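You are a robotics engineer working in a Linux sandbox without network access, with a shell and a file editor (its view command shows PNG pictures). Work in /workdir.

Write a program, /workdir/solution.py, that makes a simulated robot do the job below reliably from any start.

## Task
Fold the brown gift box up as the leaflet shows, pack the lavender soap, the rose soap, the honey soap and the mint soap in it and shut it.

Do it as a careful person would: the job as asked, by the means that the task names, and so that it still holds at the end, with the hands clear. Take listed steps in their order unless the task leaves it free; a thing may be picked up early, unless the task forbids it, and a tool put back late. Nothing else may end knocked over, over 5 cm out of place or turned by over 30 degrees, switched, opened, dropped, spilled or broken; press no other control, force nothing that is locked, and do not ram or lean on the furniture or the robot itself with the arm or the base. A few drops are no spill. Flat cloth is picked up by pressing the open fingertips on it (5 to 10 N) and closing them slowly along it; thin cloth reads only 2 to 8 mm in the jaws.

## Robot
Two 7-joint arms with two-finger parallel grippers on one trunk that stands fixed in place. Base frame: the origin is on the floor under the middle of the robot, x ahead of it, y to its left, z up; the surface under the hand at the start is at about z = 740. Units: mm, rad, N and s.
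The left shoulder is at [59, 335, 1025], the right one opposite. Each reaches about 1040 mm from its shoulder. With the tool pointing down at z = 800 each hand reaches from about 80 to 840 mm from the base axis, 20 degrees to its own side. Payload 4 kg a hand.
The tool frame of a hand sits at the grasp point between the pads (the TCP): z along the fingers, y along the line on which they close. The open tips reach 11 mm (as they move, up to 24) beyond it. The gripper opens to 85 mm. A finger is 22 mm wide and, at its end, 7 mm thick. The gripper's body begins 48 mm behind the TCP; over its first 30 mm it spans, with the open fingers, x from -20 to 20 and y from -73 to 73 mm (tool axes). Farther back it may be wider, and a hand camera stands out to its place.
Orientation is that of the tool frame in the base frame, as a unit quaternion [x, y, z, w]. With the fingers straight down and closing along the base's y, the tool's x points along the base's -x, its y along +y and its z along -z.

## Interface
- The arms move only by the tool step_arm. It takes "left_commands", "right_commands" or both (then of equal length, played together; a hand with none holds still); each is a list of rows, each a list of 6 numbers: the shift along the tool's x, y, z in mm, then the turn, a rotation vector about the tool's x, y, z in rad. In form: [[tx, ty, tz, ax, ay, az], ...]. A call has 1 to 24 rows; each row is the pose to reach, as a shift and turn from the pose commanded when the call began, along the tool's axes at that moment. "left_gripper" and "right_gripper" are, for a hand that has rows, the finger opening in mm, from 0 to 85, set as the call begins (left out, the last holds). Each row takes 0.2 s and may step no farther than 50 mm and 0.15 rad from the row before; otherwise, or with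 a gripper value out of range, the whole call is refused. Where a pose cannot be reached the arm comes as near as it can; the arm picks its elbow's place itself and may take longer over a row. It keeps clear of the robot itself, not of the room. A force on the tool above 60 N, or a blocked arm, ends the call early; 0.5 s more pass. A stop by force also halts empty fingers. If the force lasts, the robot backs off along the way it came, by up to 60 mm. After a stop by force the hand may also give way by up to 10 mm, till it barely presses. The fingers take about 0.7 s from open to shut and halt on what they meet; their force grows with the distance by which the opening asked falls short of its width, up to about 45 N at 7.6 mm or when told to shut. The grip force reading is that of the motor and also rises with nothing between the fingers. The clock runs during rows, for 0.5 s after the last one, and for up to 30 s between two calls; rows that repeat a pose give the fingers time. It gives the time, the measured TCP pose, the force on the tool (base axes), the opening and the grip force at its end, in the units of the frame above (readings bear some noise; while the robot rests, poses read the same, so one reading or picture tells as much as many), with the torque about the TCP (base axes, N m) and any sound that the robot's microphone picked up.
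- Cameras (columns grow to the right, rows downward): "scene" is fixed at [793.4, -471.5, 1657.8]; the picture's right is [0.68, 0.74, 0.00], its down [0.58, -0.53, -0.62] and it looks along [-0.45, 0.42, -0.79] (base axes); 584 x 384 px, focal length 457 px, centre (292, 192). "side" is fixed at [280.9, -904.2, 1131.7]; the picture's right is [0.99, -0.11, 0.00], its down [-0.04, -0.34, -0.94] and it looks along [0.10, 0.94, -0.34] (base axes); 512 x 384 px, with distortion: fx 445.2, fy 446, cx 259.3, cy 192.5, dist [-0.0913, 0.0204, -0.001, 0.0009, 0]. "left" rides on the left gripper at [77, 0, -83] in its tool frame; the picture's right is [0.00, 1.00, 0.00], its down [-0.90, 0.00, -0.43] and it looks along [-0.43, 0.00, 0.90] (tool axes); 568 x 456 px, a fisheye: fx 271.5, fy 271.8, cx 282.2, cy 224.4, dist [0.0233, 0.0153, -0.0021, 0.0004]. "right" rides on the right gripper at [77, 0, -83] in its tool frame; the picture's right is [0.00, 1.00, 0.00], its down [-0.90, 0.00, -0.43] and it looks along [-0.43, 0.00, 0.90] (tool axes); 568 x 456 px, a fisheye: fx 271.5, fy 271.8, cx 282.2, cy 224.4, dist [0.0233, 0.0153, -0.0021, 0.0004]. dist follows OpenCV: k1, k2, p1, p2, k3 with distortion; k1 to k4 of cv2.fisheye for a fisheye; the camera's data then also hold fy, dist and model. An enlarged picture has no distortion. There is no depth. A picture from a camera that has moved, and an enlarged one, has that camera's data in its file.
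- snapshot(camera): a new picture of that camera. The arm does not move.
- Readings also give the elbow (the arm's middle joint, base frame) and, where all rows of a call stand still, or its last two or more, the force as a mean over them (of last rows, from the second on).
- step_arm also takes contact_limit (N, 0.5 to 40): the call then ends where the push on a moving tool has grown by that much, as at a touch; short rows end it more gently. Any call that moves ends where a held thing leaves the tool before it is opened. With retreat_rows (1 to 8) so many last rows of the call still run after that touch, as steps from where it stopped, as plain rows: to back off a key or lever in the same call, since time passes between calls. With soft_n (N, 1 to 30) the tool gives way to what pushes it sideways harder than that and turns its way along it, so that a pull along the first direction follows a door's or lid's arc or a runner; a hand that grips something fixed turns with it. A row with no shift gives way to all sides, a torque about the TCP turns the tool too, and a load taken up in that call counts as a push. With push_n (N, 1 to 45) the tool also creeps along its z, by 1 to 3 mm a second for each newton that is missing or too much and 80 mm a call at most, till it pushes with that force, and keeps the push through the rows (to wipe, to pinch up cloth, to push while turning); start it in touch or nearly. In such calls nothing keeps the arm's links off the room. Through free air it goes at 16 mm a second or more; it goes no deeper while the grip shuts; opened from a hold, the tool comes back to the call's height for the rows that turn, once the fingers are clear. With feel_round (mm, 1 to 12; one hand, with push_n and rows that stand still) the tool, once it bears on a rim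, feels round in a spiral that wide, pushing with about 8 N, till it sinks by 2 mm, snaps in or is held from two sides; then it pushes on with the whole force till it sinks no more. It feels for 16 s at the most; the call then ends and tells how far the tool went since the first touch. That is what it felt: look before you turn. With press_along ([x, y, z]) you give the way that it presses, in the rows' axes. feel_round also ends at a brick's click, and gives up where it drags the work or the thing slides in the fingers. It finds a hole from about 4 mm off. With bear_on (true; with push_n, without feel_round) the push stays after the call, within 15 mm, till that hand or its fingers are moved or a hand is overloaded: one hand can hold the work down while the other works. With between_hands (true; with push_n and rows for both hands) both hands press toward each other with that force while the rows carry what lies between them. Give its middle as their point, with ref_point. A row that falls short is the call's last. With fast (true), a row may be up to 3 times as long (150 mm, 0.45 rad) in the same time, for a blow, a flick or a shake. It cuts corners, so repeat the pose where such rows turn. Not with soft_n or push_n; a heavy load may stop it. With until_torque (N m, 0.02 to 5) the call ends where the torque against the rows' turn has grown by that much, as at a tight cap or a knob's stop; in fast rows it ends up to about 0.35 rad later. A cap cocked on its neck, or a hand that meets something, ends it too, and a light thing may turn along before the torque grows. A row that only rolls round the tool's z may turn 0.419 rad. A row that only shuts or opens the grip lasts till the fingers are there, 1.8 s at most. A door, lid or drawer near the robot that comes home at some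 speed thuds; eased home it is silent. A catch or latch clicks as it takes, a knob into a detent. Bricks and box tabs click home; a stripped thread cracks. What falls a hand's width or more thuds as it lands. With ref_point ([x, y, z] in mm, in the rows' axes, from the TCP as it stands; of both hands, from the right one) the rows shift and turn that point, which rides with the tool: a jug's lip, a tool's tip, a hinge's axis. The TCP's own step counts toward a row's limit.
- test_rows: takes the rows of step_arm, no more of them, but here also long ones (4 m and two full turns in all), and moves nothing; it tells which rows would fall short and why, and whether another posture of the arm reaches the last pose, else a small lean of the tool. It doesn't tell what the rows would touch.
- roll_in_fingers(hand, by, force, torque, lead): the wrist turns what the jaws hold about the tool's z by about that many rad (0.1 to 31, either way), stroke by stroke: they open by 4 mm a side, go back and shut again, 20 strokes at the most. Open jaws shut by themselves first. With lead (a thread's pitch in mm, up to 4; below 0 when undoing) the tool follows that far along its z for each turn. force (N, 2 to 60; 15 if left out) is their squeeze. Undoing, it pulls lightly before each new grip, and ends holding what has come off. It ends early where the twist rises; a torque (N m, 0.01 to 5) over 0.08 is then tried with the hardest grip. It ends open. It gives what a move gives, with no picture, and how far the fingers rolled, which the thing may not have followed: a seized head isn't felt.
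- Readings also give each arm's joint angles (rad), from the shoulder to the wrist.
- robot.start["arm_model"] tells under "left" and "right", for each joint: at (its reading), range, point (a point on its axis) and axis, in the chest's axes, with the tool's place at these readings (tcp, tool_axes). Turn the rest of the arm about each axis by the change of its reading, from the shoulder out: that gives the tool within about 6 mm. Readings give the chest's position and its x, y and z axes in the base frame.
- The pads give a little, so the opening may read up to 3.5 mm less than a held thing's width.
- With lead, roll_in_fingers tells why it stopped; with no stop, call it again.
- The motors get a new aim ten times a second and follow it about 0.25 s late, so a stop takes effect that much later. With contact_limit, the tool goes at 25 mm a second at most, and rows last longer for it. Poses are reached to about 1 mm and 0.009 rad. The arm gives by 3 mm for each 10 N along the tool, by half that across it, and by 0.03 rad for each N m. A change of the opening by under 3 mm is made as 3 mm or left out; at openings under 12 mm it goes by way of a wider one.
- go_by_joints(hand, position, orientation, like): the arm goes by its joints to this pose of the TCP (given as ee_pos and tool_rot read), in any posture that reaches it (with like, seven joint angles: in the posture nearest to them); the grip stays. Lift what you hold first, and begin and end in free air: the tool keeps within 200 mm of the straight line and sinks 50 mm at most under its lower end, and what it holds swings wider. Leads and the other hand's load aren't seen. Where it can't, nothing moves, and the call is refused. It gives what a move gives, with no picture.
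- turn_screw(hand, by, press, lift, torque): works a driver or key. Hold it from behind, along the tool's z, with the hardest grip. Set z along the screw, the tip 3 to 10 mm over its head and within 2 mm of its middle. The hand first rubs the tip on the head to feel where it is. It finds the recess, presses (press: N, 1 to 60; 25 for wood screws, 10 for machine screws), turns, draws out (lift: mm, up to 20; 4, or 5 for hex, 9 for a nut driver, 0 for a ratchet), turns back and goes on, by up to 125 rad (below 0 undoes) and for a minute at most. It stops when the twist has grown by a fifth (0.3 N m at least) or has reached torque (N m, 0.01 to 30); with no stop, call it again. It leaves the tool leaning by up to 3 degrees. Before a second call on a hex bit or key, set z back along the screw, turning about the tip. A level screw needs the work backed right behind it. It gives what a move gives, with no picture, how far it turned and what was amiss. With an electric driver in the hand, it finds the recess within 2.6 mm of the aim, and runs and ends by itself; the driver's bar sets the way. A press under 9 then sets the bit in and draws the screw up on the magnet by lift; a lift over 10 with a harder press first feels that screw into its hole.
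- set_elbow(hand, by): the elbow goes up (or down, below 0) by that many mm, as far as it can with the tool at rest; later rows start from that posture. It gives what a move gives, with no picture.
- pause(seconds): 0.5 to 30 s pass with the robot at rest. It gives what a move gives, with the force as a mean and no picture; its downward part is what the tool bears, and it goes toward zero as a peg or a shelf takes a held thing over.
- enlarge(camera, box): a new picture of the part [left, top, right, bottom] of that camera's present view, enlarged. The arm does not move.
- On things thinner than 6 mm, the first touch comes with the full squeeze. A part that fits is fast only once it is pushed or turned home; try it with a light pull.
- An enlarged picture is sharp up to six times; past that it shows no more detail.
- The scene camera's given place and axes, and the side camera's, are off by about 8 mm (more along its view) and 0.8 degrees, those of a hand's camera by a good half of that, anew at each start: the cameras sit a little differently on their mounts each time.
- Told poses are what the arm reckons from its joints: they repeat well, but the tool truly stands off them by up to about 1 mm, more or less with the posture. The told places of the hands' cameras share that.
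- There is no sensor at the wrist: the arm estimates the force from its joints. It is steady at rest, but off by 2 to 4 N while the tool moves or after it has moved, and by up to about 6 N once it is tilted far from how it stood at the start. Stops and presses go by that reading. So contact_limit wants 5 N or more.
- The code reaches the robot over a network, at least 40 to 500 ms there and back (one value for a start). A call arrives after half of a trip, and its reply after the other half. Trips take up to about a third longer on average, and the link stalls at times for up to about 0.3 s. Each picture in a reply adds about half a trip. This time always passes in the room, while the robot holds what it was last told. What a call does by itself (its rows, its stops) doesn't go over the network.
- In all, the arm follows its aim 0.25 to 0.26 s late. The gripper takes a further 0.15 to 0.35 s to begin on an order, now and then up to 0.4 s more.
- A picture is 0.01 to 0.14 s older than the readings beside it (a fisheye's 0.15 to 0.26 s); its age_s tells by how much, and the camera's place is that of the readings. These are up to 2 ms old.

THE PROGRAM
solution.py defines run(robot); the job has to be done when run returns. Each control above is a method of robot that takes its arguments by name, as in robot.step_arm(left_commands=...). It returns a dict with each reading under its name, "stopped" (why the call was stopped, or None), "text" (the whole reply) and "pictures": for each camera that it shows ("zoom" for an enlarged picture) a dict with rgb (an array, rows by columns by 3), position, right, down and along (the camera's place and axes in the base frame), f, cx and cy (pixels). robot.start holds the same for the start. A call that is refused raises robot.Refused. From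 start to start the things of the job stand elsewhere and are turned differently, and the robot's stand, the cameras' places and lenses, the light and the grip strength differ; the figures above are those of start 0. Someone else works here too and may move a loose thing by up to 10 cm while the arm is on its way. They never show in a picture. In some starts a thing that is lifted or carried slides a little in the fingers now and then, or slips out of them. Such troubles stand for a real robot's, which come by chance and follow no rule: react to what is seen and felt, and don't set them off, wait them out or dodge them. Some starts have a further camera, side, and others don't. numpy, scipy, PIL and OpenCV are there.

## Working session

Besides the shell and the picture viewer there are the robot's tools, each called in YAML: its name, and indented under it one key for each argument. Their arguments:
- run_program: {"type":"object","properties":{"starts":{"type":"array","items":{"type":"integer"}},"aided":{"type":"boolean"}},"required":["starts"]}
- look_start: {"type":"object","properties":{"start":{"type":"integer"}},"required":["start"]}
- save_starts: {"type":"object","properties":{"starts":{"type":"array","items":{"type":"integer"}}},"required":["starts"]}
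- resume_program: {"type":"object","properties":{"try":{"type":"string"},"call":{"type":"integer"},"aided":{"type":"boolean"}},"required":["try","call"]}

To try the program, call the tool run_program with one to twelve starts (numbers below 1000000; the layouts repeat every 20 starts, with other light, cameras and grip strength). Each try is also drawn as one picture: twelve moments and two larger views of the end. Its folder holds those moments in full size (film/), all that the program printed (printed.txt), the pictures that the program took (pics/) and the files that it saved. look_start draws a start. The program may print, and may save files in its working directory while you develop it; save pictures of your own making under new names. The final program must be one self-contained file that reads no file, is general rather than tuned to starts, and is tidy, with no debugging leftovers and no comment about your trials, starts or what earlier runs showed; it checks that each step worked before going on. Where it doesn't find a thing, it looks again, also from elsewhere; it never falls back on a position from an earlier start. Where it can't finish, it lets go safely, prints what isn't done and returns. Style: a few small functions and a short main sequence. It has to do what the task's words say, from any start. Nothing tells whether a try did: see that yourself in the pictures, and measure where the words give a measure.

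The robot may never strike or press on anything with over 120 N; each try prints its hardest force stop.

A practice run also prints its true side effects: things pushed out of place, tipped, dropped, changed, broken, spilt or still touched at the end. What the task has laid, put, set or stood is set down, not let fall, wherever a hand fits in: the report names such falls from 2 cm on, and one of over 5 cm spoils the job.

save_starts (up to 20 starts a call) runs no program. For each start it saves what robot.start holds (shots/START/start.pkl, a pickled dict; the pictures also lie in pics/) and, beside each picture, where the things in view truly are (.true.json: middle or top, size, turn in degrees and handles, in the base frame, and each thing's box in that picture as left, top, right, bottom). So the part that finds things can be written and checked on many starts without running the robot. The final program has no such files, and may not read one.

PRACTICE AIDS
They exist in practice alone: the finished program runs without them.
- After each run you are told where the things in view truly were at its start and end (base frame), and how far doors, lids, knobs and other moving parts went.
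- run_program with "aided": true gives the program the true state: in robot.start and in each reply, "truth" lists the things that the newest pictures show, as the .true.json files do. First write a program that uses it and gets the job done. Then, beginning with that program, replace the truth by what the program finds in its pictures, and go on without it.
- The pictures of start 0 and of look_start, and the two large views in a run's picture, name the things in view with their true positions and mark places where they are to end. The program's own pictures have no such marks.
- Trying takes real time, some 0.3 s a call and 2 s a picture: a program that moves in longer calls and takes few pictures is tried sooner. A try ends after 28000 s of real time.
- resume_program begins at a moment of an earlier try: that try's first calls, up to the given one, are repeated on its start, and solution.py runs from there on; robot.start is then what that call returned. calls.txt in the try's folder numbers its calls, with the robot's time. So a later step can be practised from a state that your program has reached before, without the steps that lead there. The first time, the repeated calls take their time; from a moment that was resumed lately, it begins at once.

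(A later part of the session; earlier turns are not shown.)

```bash
cd /workdir && ls && ls dev src runs | head -100 && cat src/p1.py
```

```text
dev
pics
runs
shots
solution.py
src
start0
dev:
core.py
e1.py
e2.py
e3.py
e4.py
geom.py
layouts.py
lib.py
r1.py
rect.py
s1.pkl
s2.pkl
s3.pkl
sim.py
steps.py
t1.py
t2.py
t3.py
t4.py
t5.py
t6.py
tile.py
tops.py
tops2.py

runs:
002_start17
003_start0
004_start0
005_start0
006_start0
007_start0
008_start0
009_start0
010_start0
011_start0
012_start0
013_start0
014_start0
015_start0
016_start0
017_start0
018_start0
019_start0
020_start0
021_start0
022_start0
023_start0
024_start0
025_start0
026_start0
027_start0
028_start0
029_start0
030_start0
031_start0
032_start16
032_start8
032_start9
033_start12
033_start16
033_start2
033_start7
033_start8
033_start9

src:
p1.py
"""Fold the flat gift box, pack the four soaps in it and shut it.

Lengths are in mm and angles in degrees. The box's own frame has its origin on the table under the
middle of the bottom panel, x towards the robot, y towards the lid and z up.
"""
import re

import cv2
import numpy as np
from scipy.ndimage import distance_transform_edt, map_coordinates
from scipy.optimize import least_squares
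from scipy.spatial.transform import Rotation

TABLE = 740.0
UP = np.array([0.0, 0.0, 1.0])
SPIN = {"left": 1, "right": -1}  # the side of each hand, and the way that its wrist unwinds
NEAR, FAR = 1, -1  # the two sides of the box, as seen from the robot


class Failed(Exception):
    """A step did not work."""


# ---------------------------------------------------------------- the arms

def cos_sin(angle):
    return np.array([np.cos(np.radians(angle)), np.sin(np.radians(angle))])


def tip_reach(gap):
    """How far the fingertips reach beyond the TCP at this opening."""
    return np.sqrt(57.5 ** 2 - (gap / 2 - 5.5) ** 2) - 33


def rotation(hand, pose):
    """The tool's rotation at a pose [x, y, z, turn, tilt about x, tilt about y] of the base frame.

    Untilted, the fingers point down; the camera faces the robot at turn 0 and its own side at 270.
    """
    tilt = Rotation.from_rotvec([*pose[4:], 0], degrees=True)
    return tilt * Rotation.from_euler("z", SPIN[hand] * pose[3], degrees=True) * Rotation.from_quat([0, 1, 0, 0])


def upright(x, y, height, turn=270):
    return np.array([x, y, TABLE + height, turn, 0, 0])


class Arms:
    """Moves the two hands from pose to pose."""

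    def __init__(self, robot):
        self.robot = robot
        self.reading = robot.start
        self.aim = {hand: self.pose(hand) for hand in SPIN}
        self.clicks = 0
        self.mount = {hand: np.zeros(6) for hand in SPIN}  # how far each camera is off its told place

    def pose(self, hand):
        """The measured pose; the last joint tells how far the wrist is wound up."""
        tool = Rotation.from_quat(self.reading[hand + "_tool_rot"])
        tilt = Rotation.align_vectors(tool.apply(UP), -UP)[0]
        x, y, _ = (tilt.inv() * tool).apply([-1, 0, 0])
        turn = SPIN[hand] * np.degrees(np.arctan2(y, x))
        turn += 360 * round((150 - np.degrees(self.reading[hand + "_joint angles"][6]) - turn) / 360)
        return np.r_[self.reading[hand + "_ee_pos"], turn, tilt.as_rotvec(degrees=True)[:2]]

    def push(self, hand):
        """How hard the hand bears down."""
        return self.reading[hand + "_ft_force"][2]

    def gap(self, hand):
        return self.reading[hand + "_finger_gap"]

    def rows(self, hand, way, step):
        """Cut a way into poses that lie a step apart at the most."""
        poses = []
        for start, end in zip([self.aim[hand], *way], way):
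            change = end - start
            steps = max(np.linalg.norm(change[:3]) / step, np.linalg.norm(change[3:]) / 8.2, 1)
            poses += list(np.linspace(start, end, int(np.ceil(steps)) + 1)[1:])
        return poses

    def play(self, rows, options):
        """One call of step_arm; gives the reason if it was stopped."""
        for hand, poses in rows.items():
            back = rotation(hand, self.aim[hand]).inv()
            options[hand + "_commands"] = [
                np.r_[back.apply(p[:3] - self.aim[hand][:3]), (back * rotation(hand, p)).as_rotvec()].tolist()
                for p in poses]
        self.reading = self.robot.step_arm(**options)
        self.clicks += self.reading["text"].count("click")
        for hand in SPIN:
            if self.reading["stopped"] or hand + " hand out of reach" in self.reading["text"]:
                self.aim[hand] = self.pose(hand)
            elif hand in rows:
                self.aim[hand] = rows[hand][-1]
        return self.reading["stopped"]

    def move(self, ways, step=40, grip=None, **limits):
        """Move one hand or both along their ways; raises Failed where they meet something hard."""
        rows = {hand: self.rows(hand, way, step) for hand, way in ways.items()}
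        count = max(map(len, rows.values()))
        rows = {hand: poses + poses[-1:] * (count - len(poses)) for hand, poses in rows.items()}
        idle = {hand: [aim] for hand, aim in self.aim.items() if hand not in ways}
        options = {hand + "_gripper": float(grip) for hand in ways if grip is not None} | limits
        stop = self.play({hand: poses[:24] for hand, poses in rows.items()}, options)
        done = 24
        if stop and "left the tool" not in stop:
            raise Failed(stop)
        if stop:  # whatever slips off the fingers stops both arms: take both ways up again
            done = int(re.search(r"row (\d+)", stop)[1]) - 1
            if idle:
                self.move(idle, 8)
        if done < count:
            self.move({hand: poses[done:] for hand, poses in rows.items()}, step + 1, **limits)

    def go(self, hand, *way, **options):
        self.move({hand: list(way)}, **options)

    def grip(self, hand, gap, pose=None, rows=3):
        self.go(hand, *[self.aim[hand] if pose is None else pose] * rows, grip=gap)

    def above(self, hand, height=110):
        """The hand's pose, raised to this height if it is lower."""
        pose = self.aim[hand].copy()
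        pose[2] = max(pose[2], TABLE + height)
        return pose

    def wait(self, seconds):
        self.robot.pause(seconds=seconds)

    def picture(self, hand):
        return self.robot.snapshot(camera=hand)["pictures"][hand] | {"hand": hand}
```

```bash
cd /workdir && cat dev/core.py && cat dev/r1.py
```

```text
import re
import numpy as np
from scipy.spatial.transform import Rotation as Rot
np.set_printoptions(precision=1, suppress=True, linewidth=200)
UP=np.array([0.,0,1]); DOWN=Rot.from_quat([0,1,0,0]); SPIN={'left':1,'right':-1}
def V(*a): return np.array(a,float)
def cs(a): return np.cos(np.radians(a)),np.sin(np.radians(a))
def tipz(g): return -33+np.sqrt(57.5**2-(g/2-5.5)**2)
def attitude(hand,turn,tilt): return Rot.from_rotvec(tilt)*Rot.from_euler('z',SPIN[hand]*turn,degrees=True)*DOWN
def split(hand,R):
    z=R.apply(UP); ax=np.cross(-UP,z); n=np.linalg.norm(ax)
    tilt=ax/n*np.arctan2(n,-z[2]) if n>1e-9 else np.zeros(3)
    x=(Rot.from_rotvec(-tilt)*R).apply([1,0,0])
    return (SPIN[hand]*np.degrees(np.arctan2(-x[1],-x[0]))+40)%360-40,tilt
class Arms:
    def __init__(s,robot):
        s.r=robot; s.truth={}; s.take(robot.start); s.cmd={h:s.pose(h) for h in SPIN}; s.heard=''
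    def take(s,rep):
        if 'left_ee_pos' in rep: s.last=rep
        for t in rep.get('truth') or []: s.truth[t['name'].replace('brown gift box ','')]=t
        return rep
    def pose(s,h): return np.array(s.last[h+'_ee_pos']),Rot.from_quat(s.last[h+'_tool_rot'])
    def force(s,h): return np.array(s.last[h+'_ft_force'])
    def dense(s,h,way,step):
        out=[]; p0,R0=s.cmd[h]
        for p,R in way:
            (a0,t0),(a1,t1)=split(h,R0),split(h,R)
            n=int(max(np.linalg.norm(p-p0)/step,(np.radians(abs(a1-a0))+np.linalg.norm(t1-t0))/0.14)-1e-6)+1
            out+=[(p0+(p-p0)*u,attitude(h,a0+(a1-a0)*u,t0+(t1-t0)*u)) for u in np.arange(1,n+1)/n]
            p0,R0=p,R
        return out
    def move(s,ways,step=40,grip={}):
        ways={h:s.dense(h,w,step) for h,w in ways.items()}; n=max(map(len,ways.values()))
        for w in ways.values(): w+=[w[-1]]*(n-len(w))
        i=0
        while i<n:
            a={h+'_gripper':float(g) for h,g in grip.items() if i==0}; j=min(n,i+24)
            for h,w in ways.items():
                p0,R0=s.cmd[h]; a[h+'_commands']=[np.r_[R0.inv().apply(p-p0),(R0.inv()*R).as_rotvec()].tolist() for p,R in w[i:j]]
            rep=s.take(s.r.step_arm(**a))
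            extra=[l for l in rep['text'].split('\n') if l and not l.startswith(('time','left_','right_','chest','left joints','right joints'))]
            if extra: print('   NOTE',extra,rep['stopped'])
            if rep['stopped']:
                idle={h:[s.cmd[h]] for h in SPIN if h not in ways}; s.cmd={h:s.pose(h) for h in SPIN}
                if 'left the tool' not in rep['text']: return False
                j=i+int(re.search(r'row (\d+)',rep['text'])[1])-1
                if idle: s.move(idle,8)
                return s.move({h:w[j:] for h,w in ways.items()},step)
            for h,w in ways.items(): s.cmd[h]=s.pose(h) if 'short' in ' '.join(extra) else w[j-1]
            i=j
        return True
    def go(s,h,*way,step=40,grip=None): s.move({h:list(way)},step,{} if grip is None else {h:grip})
    def pause(s,t): s.take(s.r.pause(seconds=t))
class Box:
    def __init__(s,x,y,yaw):
        c,n=cs(yaw); ey=V(-n,c,0); ex=V(c,n,0); s.flip=ex[0]>0
        s.o=V(x,y,740); s.B=np.column_stack([-ex if s.flip else ex,ey,UP]); s.skew=np.degrees(np.arctan2(-s.B[1,0],-s.B[0,0]))
        s.front,s.back=('right','left') if s.flip else ('left','right')
    def at(s,p): return s.o+s.B@np.asarray(p,float)
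    def local(s,p): return s.B.T@(p-s.o)
    def pose(s,h,p,turn=270,lean=(0,0),gap=0,pad=None,corner=None):
        R=attitude(h,turn+SPIN[h]*s.skew,V(0,0,0)); tilt=np.cross(UP,s.B@np.radians([*lean,0]))
        for axis in R.apply([[0,1,0],[1,0,0]]): R=Rot.from_rotvec(axis*(tilt@axis))*R
        side=0 if pad is None else np.sign(R.apply([0,1,0])@(s.B@[*pad,0]))
        edge=0 if corner is None else np.sign(R.apply([1,0,0])@(s.B@[*corner,0]))
        return s.at(p)-R.apply([11*edge,side*gap/2,tipz(gap)]),R
def true_box(a): t=a.truth['brown gift box']; return Box(*t['centre'][:2],t['yaw'])
SHORT={'right side':'Rs','left side':'Ls','right front ear':'Rfe','left front ear':'Lfe','right back ear':'Rbe','left back ear':'Lbe','front wall':'fw','wall top':'top','inner wall':'in','back wall':'bw','lid':'lid','right lid wing':'Rw','left lid wing':'Lw','lid flap':'flap'}
KEYS=None
def show(a,tag,keys=None,**kw):
    keys=keys or KEYS
    t=a.truth['brown gift box']; seen={x['name'].replace('brown gift box ','') for x in a.last.get('truth',[])}
    print(f"{a.last['time']:.0f}s",tag,' '.join(f"{v}={a.truth[k]['now']:.0f}{'' if k in seen else '?'}" for k,v in SHORT.items() if k in a.truth and (abs(a.truth[k]['now'])>2 if keys is None else v in keys.split())),
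          '|',*np.round(t['centre'][:2]),t['yaw'],'tilt %s'%t['tilt'] if t['tilt']>1 else '','F',*[np.round(true_box(a).B.T@a.force(h)) for h in(true_box(a).front,true_box(a).back)],a.r.report() if type(a.r).__name__=='Sim' and VERB else '',flush=True)
    if type(a.r).__name__=='Sim' and DRAW: a.r.draw(tag,**kw)
VERB=DRAW=True
def tip(a,b,h,out):
    gap=a.last[h+'_finger_gap']; p,R=a.pose(h); side=np.sign(R.apply([0,1,0])@(b.B@[*out,0])); return b.local(p+R.apply([0,side*gap/2,tipz(gap)]))
SHOTS=[]
def zoom(a,b,p,cam='side',half=45,name='z.png',cols=3):
    import cv2
    c=a.r.start['pictures'].get(cam) or a.r.snapshot(camera=cam)['pictures'][cam]; a.r.start['pictures'][cam]=c
    d=b.at(p)-c['position']; u,v=c['cx']+c['f']*(d@c['right'])/(d@c['along']),c['cy']+c['f']*(d@c['down'])/(d@c['along'])
    im=a.r.enlarge(camera=cam,box=[int(u-half*1.3),int(v-half),int(u+half*1.3),int(v+half)])['pictures']['zoom']['rgb']
    SHOTS.append(cv2.resize(im,(520,400))); fr=SHOTS+[0*SHOTS[0]]*(-len(SHOTS)%cols)
    cv2.imwrite(name,np.vstack([np.hstack(fr[i:i+cols]) for i in range(0,len(fr),cols)])[...,::-1])
import pickle
def run(robot):
    a=Arms(robot); log=[]
    for y,z,turn in((180,280,60),(190,280,165),(300,300,270)):
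        a.move({h:[upright(470,SPIN[h]*y,z,turn)] for h in SPIN})
        if 'reach' in a.reading['text']: print(a.reading['text'][-300:])
        for h in SPIN:
            rep=robot.snapshot(camera=h); log.append((rep['pictures'][h]|{'hand':h},rep.get('truth')))
            print(round(a.reading[h+'_joint angles'][6],1),end=' ')
    pickle.dump(log,open('log.pkl','wb'))
```

```bash
cd /workdir && cat dev/steps.py
```

```text
def rise(a,h,z=110):
    p,R=a.cmd[h]; return V(p[0],p[1],max(p[2],740+z)),R
def park(a,b,h,y,turn=270,z=130):
    a.go(h,rise(a,h),b.pose(h,(0,y,z),turn))
def hold(a,b,h,xy,lean,press=10,turn=270):
    a.go(h,rise(a,h),b.pose(h,(*xy,90),turn,lean),grip=0); a.go(h,b.pose(h,(*xy,12),turn,lean)); a.go(h,b.pose(h,(*xy,4-press),turn,lean),step=5)
def plane(b,h,hinge,out,turn,gap,pad=1):
    """poses in the upright plane across a crease: u outward from the crease, z up, v along it"""
    out=V(*out); along=np.abs(out[::-1])
    return lambda u,z,lean=0,v=0,sway=0,gap=gap: b.pose(h,(*(V(*hinge)+u*out+v*along),z),turn,lean*out+sway*along,gap,pad*out)
def pry(a,h,at,L,top=40,bite=17,lean=8,release=True):
    a.go(h,rise(a,h),at(L+9,90,lean),grip=GAP); a.go(h,at(L+9,12,lean))
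    a.go(h,at(L+9,-2,lean),step=5); a.go(h,at(L-bite,-2,lean),step=5); show(a,'bite')
    a.go(h,*[at(L*cs(t)[0]-bite,L*cs(t)[1]-1,lean) for t in np.linspace(0,top,5)[1:]],step=4); show(a,'lift')
    if release: a.go(h,at(L+9,L*.45,lean),step=8)
GAP=40
def crease(a,h,at,L,peak,v=0,sway=0,wait=8):
    k=dict(lean=15,v=v,sway=sway); r=L-10
    def arc(t):
        c,n=cs(t)
        return at(L*c,L*n-9,**k) if t<75 else at(r*c+1.5*n,3.5+r*n-1.5*c,**k)
    a.go(h,at(L+12,30,**k),at(L+8,6,**k),step=15)
    a.go(h,*[arc(t) for t in[20,30,45,60,*range(80,peak-5,15),peak]],step=8); show(a,'over')
    a.pause(wait)
    a.go(h,*[arc(t) for t in range(peak-20,95,-20)],at(22,L-7,**k),at(28,100,**k),step=15); show(a,'done')
def sides(a):
    b=true_box(a); park(a,b,b.back,150); hold(a,b,b.front,(0,-12),(0,-26),12)
    for s in(1,-1):
        b=true_box(a); at=plane(b,b.back,(s*76.5,0),(s,0),270,GAP)
        a.go(b.back,rise(a,b.back),at(60,110,10,60))
        pry(a,b.back,at,51.5)
        b=true_box(a); at=plane(b,b.back,(s*76.5,0),(s,0),270,GAP)
        crease(a,b.back,at,51.5,137,45,15)
        a.go(b.back,at(0,120,0,90))
def ear(a,s,e):
    b=true_box(a); h=b.back if e>0 else b.front
    at=lambda x,y,z,gap: b.pose(h,(s*x,e*y,z),270,(0,e*5),gap,(-s,0))
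    a.go(h,rise(a,h),at(118,112,90,0),grip=0)
    a.go(h,at(118,112,18,0),at(95,112,18,0),step=20)
    a.go(h,*[at(60,112,20,70)]*4,grip=70)
    a.go(h,at(47,102,20,70),at(44,88,20,70),at(48,62,20,70),at(52,58,20,70),step=10); show(a,'swept',el=60)
    a.go(h,at(48,62,20,70),at(44,88,20,70),at(47,102,20,70),at(58,118,20,70),step=10); show(a,'ear',el=60)
    a.go(h,at(60,120,100,70))
def ears(a):
    b=true_box(a)
    for s in(-1,1): ear(a,s,1)
    park(a,b,b.front,-170); hold(a,b,b.back,(0,25),(0,20),10)
    for s in(-1,1): ear(a,s,-1)
K=dict(az=0,el=15,at=(0,-60,60),scale=1.3)
def front_roll(a,Y=35,X=0):
    b=true_box(a); h,k=b.front,b.back; at=plane(b,h,(0,-81.6),(0,-1),270,0)
    wall=lambda x,z,lx,ly=28,gap=0: b.pose(k,(x,Y,z),270,(lx,ly),gap)
    a.go(h,rise(a,h),at(130,90,35,X),grip=0); a.go(h,at(127,9,35,X))
    a.go(k,rise(a,k),wall(95,90,14,28,45),grip=45); a.go(k,wall(88,45,14,28,45),wall(82,26,14,28,45),step=20)
    a.go(k,*[wall(81.5,22,14)]*3,grip=0); show(a,'grip',**K)
    a.go(k,wall(81.5,22+(328-Y)*cs(4.8)[1],14,32.8),step=6); show(a,'tip',**K)
    a.go(h,at(103,8,35,X),step=10); show(a,'under',**K)
    a.go(k,wall(81.5,22,14),wall(83,14,20),step=6); show(a,'down',**K)
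    a.go(h,*[at(r*cs(t)[0],r*cs(t)[1],l,X) for t,r,l in((15,101,35),(30,99,35),(50,96,28),(68,94,15))],step=10); show(a,'up',**K)
    a.go(k,wall(76.5,14,0),step=6); show(a,'square',**K)
    for seg in ROLL:
        a.go(h,*[at(u,z,l,X) for u,z,l in seg],step=6); show(a,str(seg[-1]),**K)
    a.go(h,at(-30,20,0,X),at(-30,90,0,X),step=10); show(a,'back',**K)
ROLL=[[(10,92,0),(-12,86,0)],[(-30,75,0),(-36,54,0)],[(-46,36,0)],[(-44,27,0),(-37,19,0)],[(-27,16,-3)],[(-18,16,-5)],[(-10,16,-5)]]
def resync(a):
    a.move({h:[(a.cmd[h][0]+[0,0,60],a.cmd[h][1])] for h in SPIN}); a.cmd={h:a.pose(h) for h in SPIN}
def slide(a,b,goal,press=3):
    spots={b.front:(0,-60),b.back:(0,200)}
    on=lambda c,z: {h:[c.pose(h,(*p,z))] for h,p in spots.items()}
    a.move(on(b,90),grip={h:0 for h in spots}); show(a,'above'); a.move(on(b,10)); a.move(on(b,3-press),step=4); show(a,'press')
    a.move(on(goal,3-press),step=8); show(a,'slid'); a.move(on(goal,90),step=20)

def front(a):
    b=true_box(a); park(a,b,b.front,-170); front_roll(a)
def flatten(a,h,at,L,v=0,sway=0,peak=170,wait=8):
    k=dict(lean=15,v=v,sway=sway); r=L-10
    def arc(t):
        c,n=cs(t)
        return at(L*c,L*n-9,**k) if t<75 else at(r*c+1.5*n,4+r*n-1.5*c,**k)
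    a.go(h,at(L+12,30,**k),at(L+8,6,**k),step=15)
    a.go(h,*[arc(t) for t in[20,30,45,60,*range(80,peak-5,15),peak]],step=8); show(a,'over',**K2)
    a.pause(wait)
    a.go(h,*[arc(t) for t in range(peak-15,90,-15)],at(22,L-7,**k),at(28,100,**k),step=12); show(a,'done',**K2)
K2=dict(az=20,el=25,at=(0,150,60),scale=.9)
def lid_panels(a):
    b=true_box(a); h=b.back
    a.go(h,rise(a,h),b.pose(h,(0,330,130),180)); hold(a,b,b.front,(0,170),(0,-26),12)
    b=true_box(a); pry(a,h,plane(b,h,(0,285.6),(0,1),180,GAP),42.4,bite=11)
    b=true_box(a); flatten(a,h,plane(b,h,(0,285.6),(0,1),180,GAP),42.4)
    for s in(1,-1):
        b=true_box(a); park(a,b,h,300); hold(a,b,b.front,(-s*25,185),(0,-26),12)
        b=true_box(a); at=plane(b,h,(s*72,200),(s,0),270,GAP)
        a.go(h,at(60,110,10,60)); pry(a,h,at,43.5)
        b=true_box(a); at=plane(b,h,(s*72,200),(s,0),270,GAP)
        flatten(a,h,at,43.5,45,18)
    park(a,b,h,300)
def rim(a,b):
    h=b.front; at=lambda z: b.pose(h,(0,-86,z),270,(0,-30))
    a.go(h,rise(a,h,130),at(110),grip=0); a.go(h,at(62)); a.go(h,at(46),step=5)
K3=dict(az=0,el=10,at=(0,90,100),scale=.8)
def back_wall(a):
    b=true_box(a); h=b.back; rim(a,b)
    def at(t,up,gap):
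        c,n=cs(t); return b.pose(h,(70,81.5+150*c-up*n,1.5+150*n+up*c),270,(0,30-t),gap)
    a.go(h,at(0,70,50),grip=50); a.go(h,at(0,16,50),step=20); a.go(h,*[at(0,16,0)]*3,grip=0); show(a,'wing',**K3)
    a.go(h,*[at(t,16,0) for t in range(5,56,10)],step=10); show(a,'raised',**K3)
    a.go(h,at(40,16,0),at(28,16,0),step=10); a.go(h,*[at(28,16,40)]*3,grip=40); a.go(h,at(28,80,40)); show(a,'let go',**K3)
def shut(a):
    b=true_box(a); h=b.back
    at=lambda y,z,lean: b.pose(h,(0,y,z),180,(0,lean),0,(0,-1))
    a.go(h,rise(a,h,220),at(320,200,30),grip=0); a.go(h,at(310,30,35))
    for t,r,l in((10,180,35),(30,180,35),(50,180,30),(70,180,25),(88,180,20)):
        a.go(h,at(81.5+r*cs(t)[0]+6,r*cs(t)[1],l),step=15); show(a,f'wall{t}',**K3)
    for t in(105,120,130,140,150,160,170,176,180,183):
        c,n=cs(t); a.go(h,at(81.5+125*c+4*n,52.5+125*n-4*c,20),step=8); show(a,f'lid{t}',**K3)
    a.pause(3); a.go(h,at(-43,120,20),step=8); show(a,'off',**K3)
    a.go(b.front,rise(a,b.front),step=10); show(a,'free',**K3)
def across(b,h,hinge,out):
    """poses of the shut fingertips in the upright plane across a crease; u,z give the tip's edge that faces the crease"""
    out=V(*out); along=np.abs(out[::-1])
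    def at(u,z,lean=2,v=0,sway=0):
        p,R=b.pose(h,(*(V(*hinge)+u*out+v*along),z),270,lean*out+sway*along)
        axis=R.apply([11,0,0] if out[1] else [0,6.3,0])
        return p+axis*np.sign(axis@(b.B@[*out,0])),R
    return at
def pry2(a,h,at,L,bite,top=42):
    a.go(h,rise(a,h),at(L+9,90),at(L+9,12),grip=0)
    a.go(h,at(L+9,-1),at(L-bite,-1),step=5); show(a,'bite',**K2)
    a.go(h,*[at(L*cs(t)[0]-bite,L*cs(t)[1]-1) for t in np.linspace(0,top,5)[1:]],step=4); show(a,'lift',**K2)
    a.go(h,at(L*cs(top)[0]+3,L*cs(top)[1]-1),at(L+16,L*.5),step=8); show(a,'rel',**K2)
def crease2(a,h,at,L,peak,step,v=0,sway=0):
    k=dict(lean=12,v=v,sway=sway); r=L-10
    def arc(t):
        c,n=cs(t); off=step*np.clip((135-t)/50,0,1)
        return at(L*c+off-2,L*n-10,**k) if t<75 else at(r*c+(1.5+off)*n,2+r*n-1.5*c,**k)
    a.go(h,at(L+16,20,**k),at(L+12,5,**k),step=15)
    a.go(h,*[arc(t) for t in[20,30,45,60,*range(80,peak-5,15),peak]],step=8); show(a,'over',**K2)
    a.pause(8)
    a.go(h,*[arc(t) for t in range(peak-15,80,-15)],at(30,L-7,**k),at(32,100,**k),step=12); show(a,'done',**K2)
def lid_panels(a):
    b=true_box(a); h=b.back
    park(a,b,h,340); hold(a,b,b.front,(0,190),(0,-26),12)
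    b=true_box(a); pry2(a,h,across(b,h,(0,285.6),(0,1)),42.4,11)
    b=true_box(a); crease2(a,h,across(b,h,(0,285.6),(0,1)),42.4,170,0)
    for s in(1,-1):
        b=true_box(a); park(a,b,h,340); hold(a,b,b.front,(-s*25,190),(0,-26),12)
        b=true_box(a); at=across(b,h,(s*72,205),(s,0))
        a.go(h,at(60,110,8,90)); pry2(a,h,at,43.5,16)
        b=true_box(a); at=across(b,h,(s*72,205),(s,0))
        crease2(a,h,at,43.5,170,6,35,18)
    park(a,b,h,340)
def pitched(b,y,deg):
    """the box frame turned about the line across the table at y"""
    import copy
    c=copy.copy(b); R=Rot.from_rotvec(b.B@[np.radians(deg)*np.linalg.det(b.B),0,0]); p=b.at((0,y,0))
    return lambda pose:(p+R.apply(pose[0]-p),R*pose[1])
def grab(a,b,h,y,sway,z=26):
    at=lambda z,gap: b.pose(h,(76.5,y+(z-26)*np.tan(np.radians(sway)),z),270,(0,sway),gap)
    a.go(h,rise(a,h),at(90,40),grip=40); a.go(h,at(z+4,40),step=20); a.go(h,*[at(z,0)]*3,grip=0)
    return at
def back_wall(a):
    b=true_box(a); h,k=b.back,b.front; at=across(b,h,(0,81.5),(0,1))
    a.go(h,rise(a,h),at(232,90,35),grip=0); a.go(h,at(228,12,35))
    wall=grab(a,b,k,-35,-35); show(a,'grab',**K3)
    a.go(k,pitched(b,-83,4.5)(wall(26,0)),step=5); show(a,'tip',**K3)
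    a.go(h,at(192,12,35),step=10); a.go(k,wall(26,0),wall(22,0),step=5); show(a,'under',**K3)
    arc=lambda t,r,l: at(r*cs(t)[0]+1.5*cs(t)[1],1.5+r*cs(t)[1],l)
    for p in((20,188,35),(45,186,35),(70,184,25),(92,182,15)): a.go(h,arc(*p),step=12); show(a,f'wall{p[0]}',**K3)
    a.pause(8)
def shut(a,b):
    h,k=b.back,b.front; at=across(b,h,(0,81.5),(0,1))
    def arc(t,r=130,lean=15): c,n=cs(90+t); return at(r*c+1.5*n,52.5+r*n-1.5*c,lean)
    for t in(15,30,40): a.go(h,arc(t),step=10); show(a,f'lid{t}',**K3)
    p,R=a.cmd[k]; a.go(k,*[(p,R)]*3,grip=30); a.go(k,(p-R.apply([0,0,70]),R),step=20); show(a,'free',**K3)
    for t in(50,60,70,76,82,88,92): a.go(h,arc(t),step=8); show(a,f'lid{t}',**K3)
    a.pause(8); zoom(a,b,(0,0,40),'scene',45)
    a.go(h,arc(85),arc(75),arc(50),step=8); a.pause(1); show(a,'off',**K3); zoom(a,b,(0,0,40),'scene',45)
def back_wall(a):
    b=true_box(a); h=b.back; hold(a,b,b.front,(40,-15),(10,-26),10)
    def at(t,up,gap):
        c,n=cs(t); return b.pose(h,(-72,81.5+130*c-up*n,1.5+130*n+up*c),270,(0,46-t),gap)
    a.go(h,rise(a,h),at(0,80,50),grip=50); a.go(h,at(0,18,50),step=20); a.go(h,*[at(0,16,0)]*3,grip=0); show(a,'wing',**K3)
    a.go(h,*[at(t,16,0) for t in range(10,91,10)],step=12); show(a,'raised',**K3); a.pause(8)
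    a.go(h,*[at(t,16,0) for t in(80,70,60,52)],step=12); a.go(h,*[at(52,16,40)]*3,grip=40); a.go(h,at(52,70,40),step=20); show(a,'let go',**K3)
    a.move({k:[rise(a,k,230)] for k in SPIN})
def shut(a):
    b=true_box(a); h,k=b.back,b.front; at=across(b,h,(0,81.5),(0,1))
    wall=grab(a,b,k,-15,-30); a.go(k,wall(23,0)); show(a,'grab',**K3)
    back=lambda t,l,r=170: at(r*cs(t)[0]+1.5*cs(t)[1],1.5+r*cs(t)[1],l)
    a.go(h,at(175,230,45),back(30,45),grip=0)
    for p in((45,45),(60,40),(75,30),(90,20)): a.go(h,back(*p),step=12); show(a,f'wall{p[0]}',**K3)
    def arc(t,r=119,lean=15): c,n=cs(90+t); return at(r*c+1.5*n,52.5+r*n-1.5*c,lean)
    for t in(15,30,40): a.go(h,arc(t),step=10); show(a,f'lid{t}',**K3)
    p,R=a.cmd[k]; a.go(k,*[(p,R)]*3,grip=30); a.go(k,(p-R.apply([0,0,150]),R),step=20); show(a,'free',**K3)
    for t in(50,60,70,76,82,86,90): a.go(h,arc(t),step=8); show(a,f'lid{t}',**K3)
    a.pause(8); zoom(a,b,(0,0,40),'scene',45)
    a.go(h,arc(85),arc(75),arc(50),step=8); a.pause(1); show(a,'off',**K3); zoom(a,b,(0,0,40),'scene',45)
def pinch_ear(a,s):
    b=true_box(a); h=b.back
    at=lambda x,y,z,gap: b.pose(h,(s*x,y,z),270,(0,5),gap,(-s,0))
    a.go(h,rise(a,h),at(50,112,90,60),grip=60); a.go(h,at(50,112,20,60),step=20)
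    a.go(h,at(47,102,20,60),at(44,88,20,60),at(48,62,20,60),step=10); show(a,'swept',el=60)
    a.go(h,*[at(70,62,18,9)]*6,grip=9); show(a,'pinch',el=60); a.pause(5)
    a.go(h,*[at(60,62,20,40)]*3,at(60,62,90,40),grip=40); show(a,'ear',el=60)
def pack(a):
    for name,xy in(('lavender',(1,1)),('honey',(-1,1)),('rose',(1,-1)),('mint',(-1,-1))):
        b=true_box(a); t=a.truth[name+' soap']; h='left' if t['centre'][1]>0 else 'right'
        turn=(SPIN[h]*t['yaw']-120)%180+120; R=attitude(h,turn,V(0,0,0)); on=lambda z:(V(*t['centre'][:2],740+z+tipz(40)),R)
        a.go(h,rise(a,h,260),on(240),on(40),grip=70); a.go(h,on(9),step=15); a.go(h,*[on(9)]*4,grip=36); print(a.last[h+'_finger_gap'],a.last[h+'_grip_force'])
        at=lambda z: b.pose(h,(28.5*xy[0],3+30*xy[1],z),270,gap=40)
        a.go(h,on(240),at(240),at(30)); a.go(h,at(12.5),step=6); show(a,name); a.go(h,*[at(12.5)]*3,grip=47); a.go(h,at(60),at(240),on(240),step=30)
        print(b.local(V(*a.truth[name+' soap']['centre'])))
def shut(a):
    b=true_box(a); h,k=b.back,b.front; at=across(b,h,(0,81.5),(0,1))
    wall=grab(a,b,k,-15,-32,30); a.go(k,wall(27,0)); show(a,'grab',**K3)
    back=lambda t,l,r=165: at(r*cs(t)[0]+1.5*cs(t)[1],1.5+r*cs(t)[1],l)
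    a.go(h,rise(a,h,230),at(230,230,30),at(230,90,45),back(28,48),grip=0)
    for p in((45,48),(60,40),(75,30),(90,20)): a.go(h,back(*p),step=12); show(a,f'wall{p[0]}',**K3)
    def arc(t,lean=15): r=114+t*.2; c,n=cs(90+t); return at(r*c+1.5*n,52.5+r*n-1.5*c,lean)
    for t in(15,27): a.go(h,arc(t),step=10); show(a,f'lid{t}',**K3)
    p,R=a.cmd[k]; a.go(k,*[(p,R)]*3,grip=30); a.go(k,(p-R.apply([0,0,150]),R),b.pose(k,(76,-200,160)),step=20); show(a,'free',**K3)
    for t in(40,50,60,70,76,82,86,90): a.go(h,arc(t),step=8); show(a,f'lid{t}',**K3)
    a.pause(8); zoom(a,b,(0,0,40),'scene',45)
    a.go(h,arc(85),arc(75),arc(50),step=8); a.pause(1); show(a,'off',**K3); zoom(a,b,(0,0,40),'scene',45)
def grab(a,b,h,y,sway,z=26):
    at=lambda up,gap: b.pose(h,(76.5,y+(up-z)*np.tan(np.radians(sway)),up),270,(0,sway),gap)
    a.go(h,rise(a,h),at(90,30),grip=30); a.go(h,at(z+2,30),step=20); a.go(h,*[at(z,0)]*3,grip=0)
    return at
def raise_wall(a,b,start):
    h=b.back; at=across(b,h,(0,81.5),(0,1))
    back=lambda t,r,l: at(r*cs(t)[0],1.5+r*cs(t)[1],l)
    a.go(h,rise(a,h,250 if start else 110),at(265,240 if start else 100,40),back(start+4.5,245,48),grip=0)
    path=[(4.5,214,48),(15,213,48),(30,212,45),(45,212,40),(60,212,32),(75,211,25),(86,205,20),(89,175,20)]
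    for p in path:
        if p[0]>=start: a.go(h,back(*p),step=12); show(a,f'wall{p[0]}',**K3)
    return back
def shut(a):
    b=true_box(a); h,k=b.back,b.front; at=across(b,h,(0,81.5),(0,1))
    wall=grab(a,b,k,-30,-32,30); a.go(k,wall(27,0)); show(a,'grab',**K3)
    raise_wall(a,b,30)
    def arc(t,r=115,lean=20): c,n=cs(90+t); return at(r*c+1.5*n,52.5+r*n-1.5*c,lean)
    for t in(15,35): a.go(h,arc(t),step=10); show(a,f'lid{t}',**K3)
    p,R=a.cmd[k]; a.go(k,*[(p,R)]*3,grip=30); a.go(k,(p-R.apply([0,0,120]),R),b.pose(k,(0,-200,190),180),step=30); show(a,'free',**K3)
    for t,r,l in((50,100,25),(62,80,30)): a.go(h,arc(t,r,l),step=8); show(a,f'lid{t}',**K3)
    tuck(a,b)
def tuck(a,b):
    h,k=b.back,b.front; at=across(b,h,(0,81.5),(0,1)); G=64
    f=lambda y,z,l=0: b.pose(k,(0,y,z),180,(0,l),G,(0,-1))
    a.go(k,f(-125,160,-15),f(-122,112,-12),grip=G); a.go(k,f(-115,100,-8),step=8); show(a,'take',**K3)
    a.go(h,at(30,110,30),at(25,42,25),step=20); a.go(h,at(-4,42,25),step=6); show(a,'stop',**K3)
    for p in((-100,98,-4),(-88,92,0),(-78,87,0),(-70,84,0),(-66,83,0),(-68,70,-6),(-71,60,-10)): a.go(k,f(*p),step=6); show(a,str(p),**K3)
    a.go(k,f(-85,62,-10),f(-90,130,0),step=10); show(a,'tucked',**K3)
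    g=lambda z: b.pose(k,(0,-50,z),180)
    a.go(k,*[g(130)]*2,g(95),grip=0); a.go(k,g(50),step=5); show(a,'home',**K3); a.pause(8)
    a.go(k,g(120),step=10); show(a,'off',**K3); a.go(h,at(25,42,25),at(30,130,25),step=10); show(a,'clear',**K3); a.pause(10); show(a,'end',**K3)
def crease2(a,h,at,L,peak,step,v=0,sway=0,wait=8):
    k=dict(lean=12,v=v,sway=sway); r=L-10
    def arc(t):
        c,n=cs(t); off=step*np.clip((135-t)/50,0,1)
        return at(L*c+off-2,L*n-10,**k) if t<75 else at(r*c+(1.5+off)*n,2+r*n-1.5*c,**k)
    a.go(h,at(L+16,20,**k),at(L+12,5,**k),step=15)
    a.go(h,*[arc(t) for t in[20,30,45,60,*range(80,peak-5,15),peak]],step=8); show(a,'over',**K2)
    if wait: a.pause(wait)
    a.go(h,*[arc(t) for t in range(peak-15,80,-15)],at(36,L-7,**k),at(40,100,**k),step=12); show(a,'done',**K2)
def behind(b):
    at=across(b,b.back,(0,81.5),(0,1))
    return at,lambda t,r,l: at(r*cs(t)[0],1.5+r*cs(t)[1],l)
def back_wall(a):
    b=true_box(a); h,k=b.back,b.front; at,back=behind(b)
    hold(a,b,k,(0,-15),(0,-26),10); b=true_box(a); at,back=behind(b)
    a.go(h,rise(a,h),at(265,100,40),at(250,19,48),grip=0)
    path=[(4.5,214,48),(15,213,48),(30,212,45),(45,212,40),(60,212,32),(75,211,25),(88,210,20)]
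    for p in path: a.go(h,back(*p),step=12); show(a,f'wall{p[0]}',**K3)
    a.pause(5); a.go(h,*[back(*p) for p in path[5:1:-1]],at(230,240,30),step=20); show(a,'rest',**K3)
    a.go(k,rise(a,k,230))
def shut(a):
    b=true_box(a); h,k=b.back,b.front; at,back=behind(b)
    wall=grab(a,b,k,-30,-32,30); a.go(k,wall(27,0)); show(a,'grab',**K3)
    a.go(h,rise(a,h,250),at(240,240,30),at(240,100,45),back(25,190,48),grip=0)
    for p in((45,180,48),(60,180,42),(75,180,35),(89,180,28)): a.go(h,back(*p),step=12); show(a,f'wall{p[0]}',**K3)
    def arc(t,r=128,lean=25): c,n=cs(90+t); return at(r*c+1.5*n,52.5+r*n-1.5*c,lean)
    for t in(15,33): a.go(h,arc(t),step=10); show(a,f'lid{t}',**K3)
    p,R=a.cmd[k]; a.go(k,*[(p,R)]*3,grip=30); a.go(k,(p-R.apply([0,0,120]),R),b.pose(k,(0,-200,190),180),step=30); show(a,'free',**K3)
    for t,r,l in((50,115,25),(62,90,30)): a.go(h,arc(t,r,l),step=8); show(a,f'lid{t}',**K3)
    tuck(a,b)
def pack(a):
    for name,xy in(('lavender',(1,1)),('honey',(-1,1)),('rose',(1,-1)),('mint',(-1,-1))):
        b=true_box(a); t=a.truth[name+' soap']; h='left' if t['centre'][1]>0 else 'right'
        def on(z):
            t=a.truth[name+' soap']; turn=(SPIN[h]*t['yaw']-120)%180+120
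            return V(*t['centre'][:2],740+z+tipz(40)),attitude(h,turn,V(0,0,0))
        a.go(h,rise(a,h,260),on(250),on(100),grip=70); a.go(h,on(40)); a.go(h,on(9),step=15); a.go(h,*[on(9)]*4,grip=36); print(a.last[h+'_finger_gap'],a.last[h+'_grip_force'])
        at=lambda z: b.pose(h,(28.5*xy[0],3+30*xy[1],z),270,gap=40); up=on(250)
        a.go(h,up,at(250),at(30)); a.go(h,at(12.5),step=6); show(a,name); a.go(h,*[at(12.5)]*3,grip=47); a.go(h,at(60),at(250),up,step=30)
        print(b.local(V(*a.truth[name+' soap']['centre'])))
def lid_panels(a):
    b=true_box(a); h=b.back
    park(a,b,h,340); hold(a,b,b.front,(0,190),(0,-26),12)
    b=true_box(a); pry2(a,h,across(b,h,(0,285.6),(0,1)),42.4,11)
    b=true_box(a); crease2(a,h,across(b,h,(0,285.6),(0,1)),42.4,100,0,wait=0)
    for s in(1,-1):
        b=true_box(a); park(a,b,h,340); hold(a,b,b.front,(-s*25,190),(0,-26),12)
        b=true_box(a); at=across(b,h,(s*72,205),(s,0))
        a.go(h,at(60,110,2,90)); pry2(a,h,at,43.5,16)
        b=true_box(a); at=across(b,h,(s*72,205),(s,0))
        crease2(a,h,at,43.5,163,6,35,5 if s>0 else 18)
    park(a,b,h,300)
```

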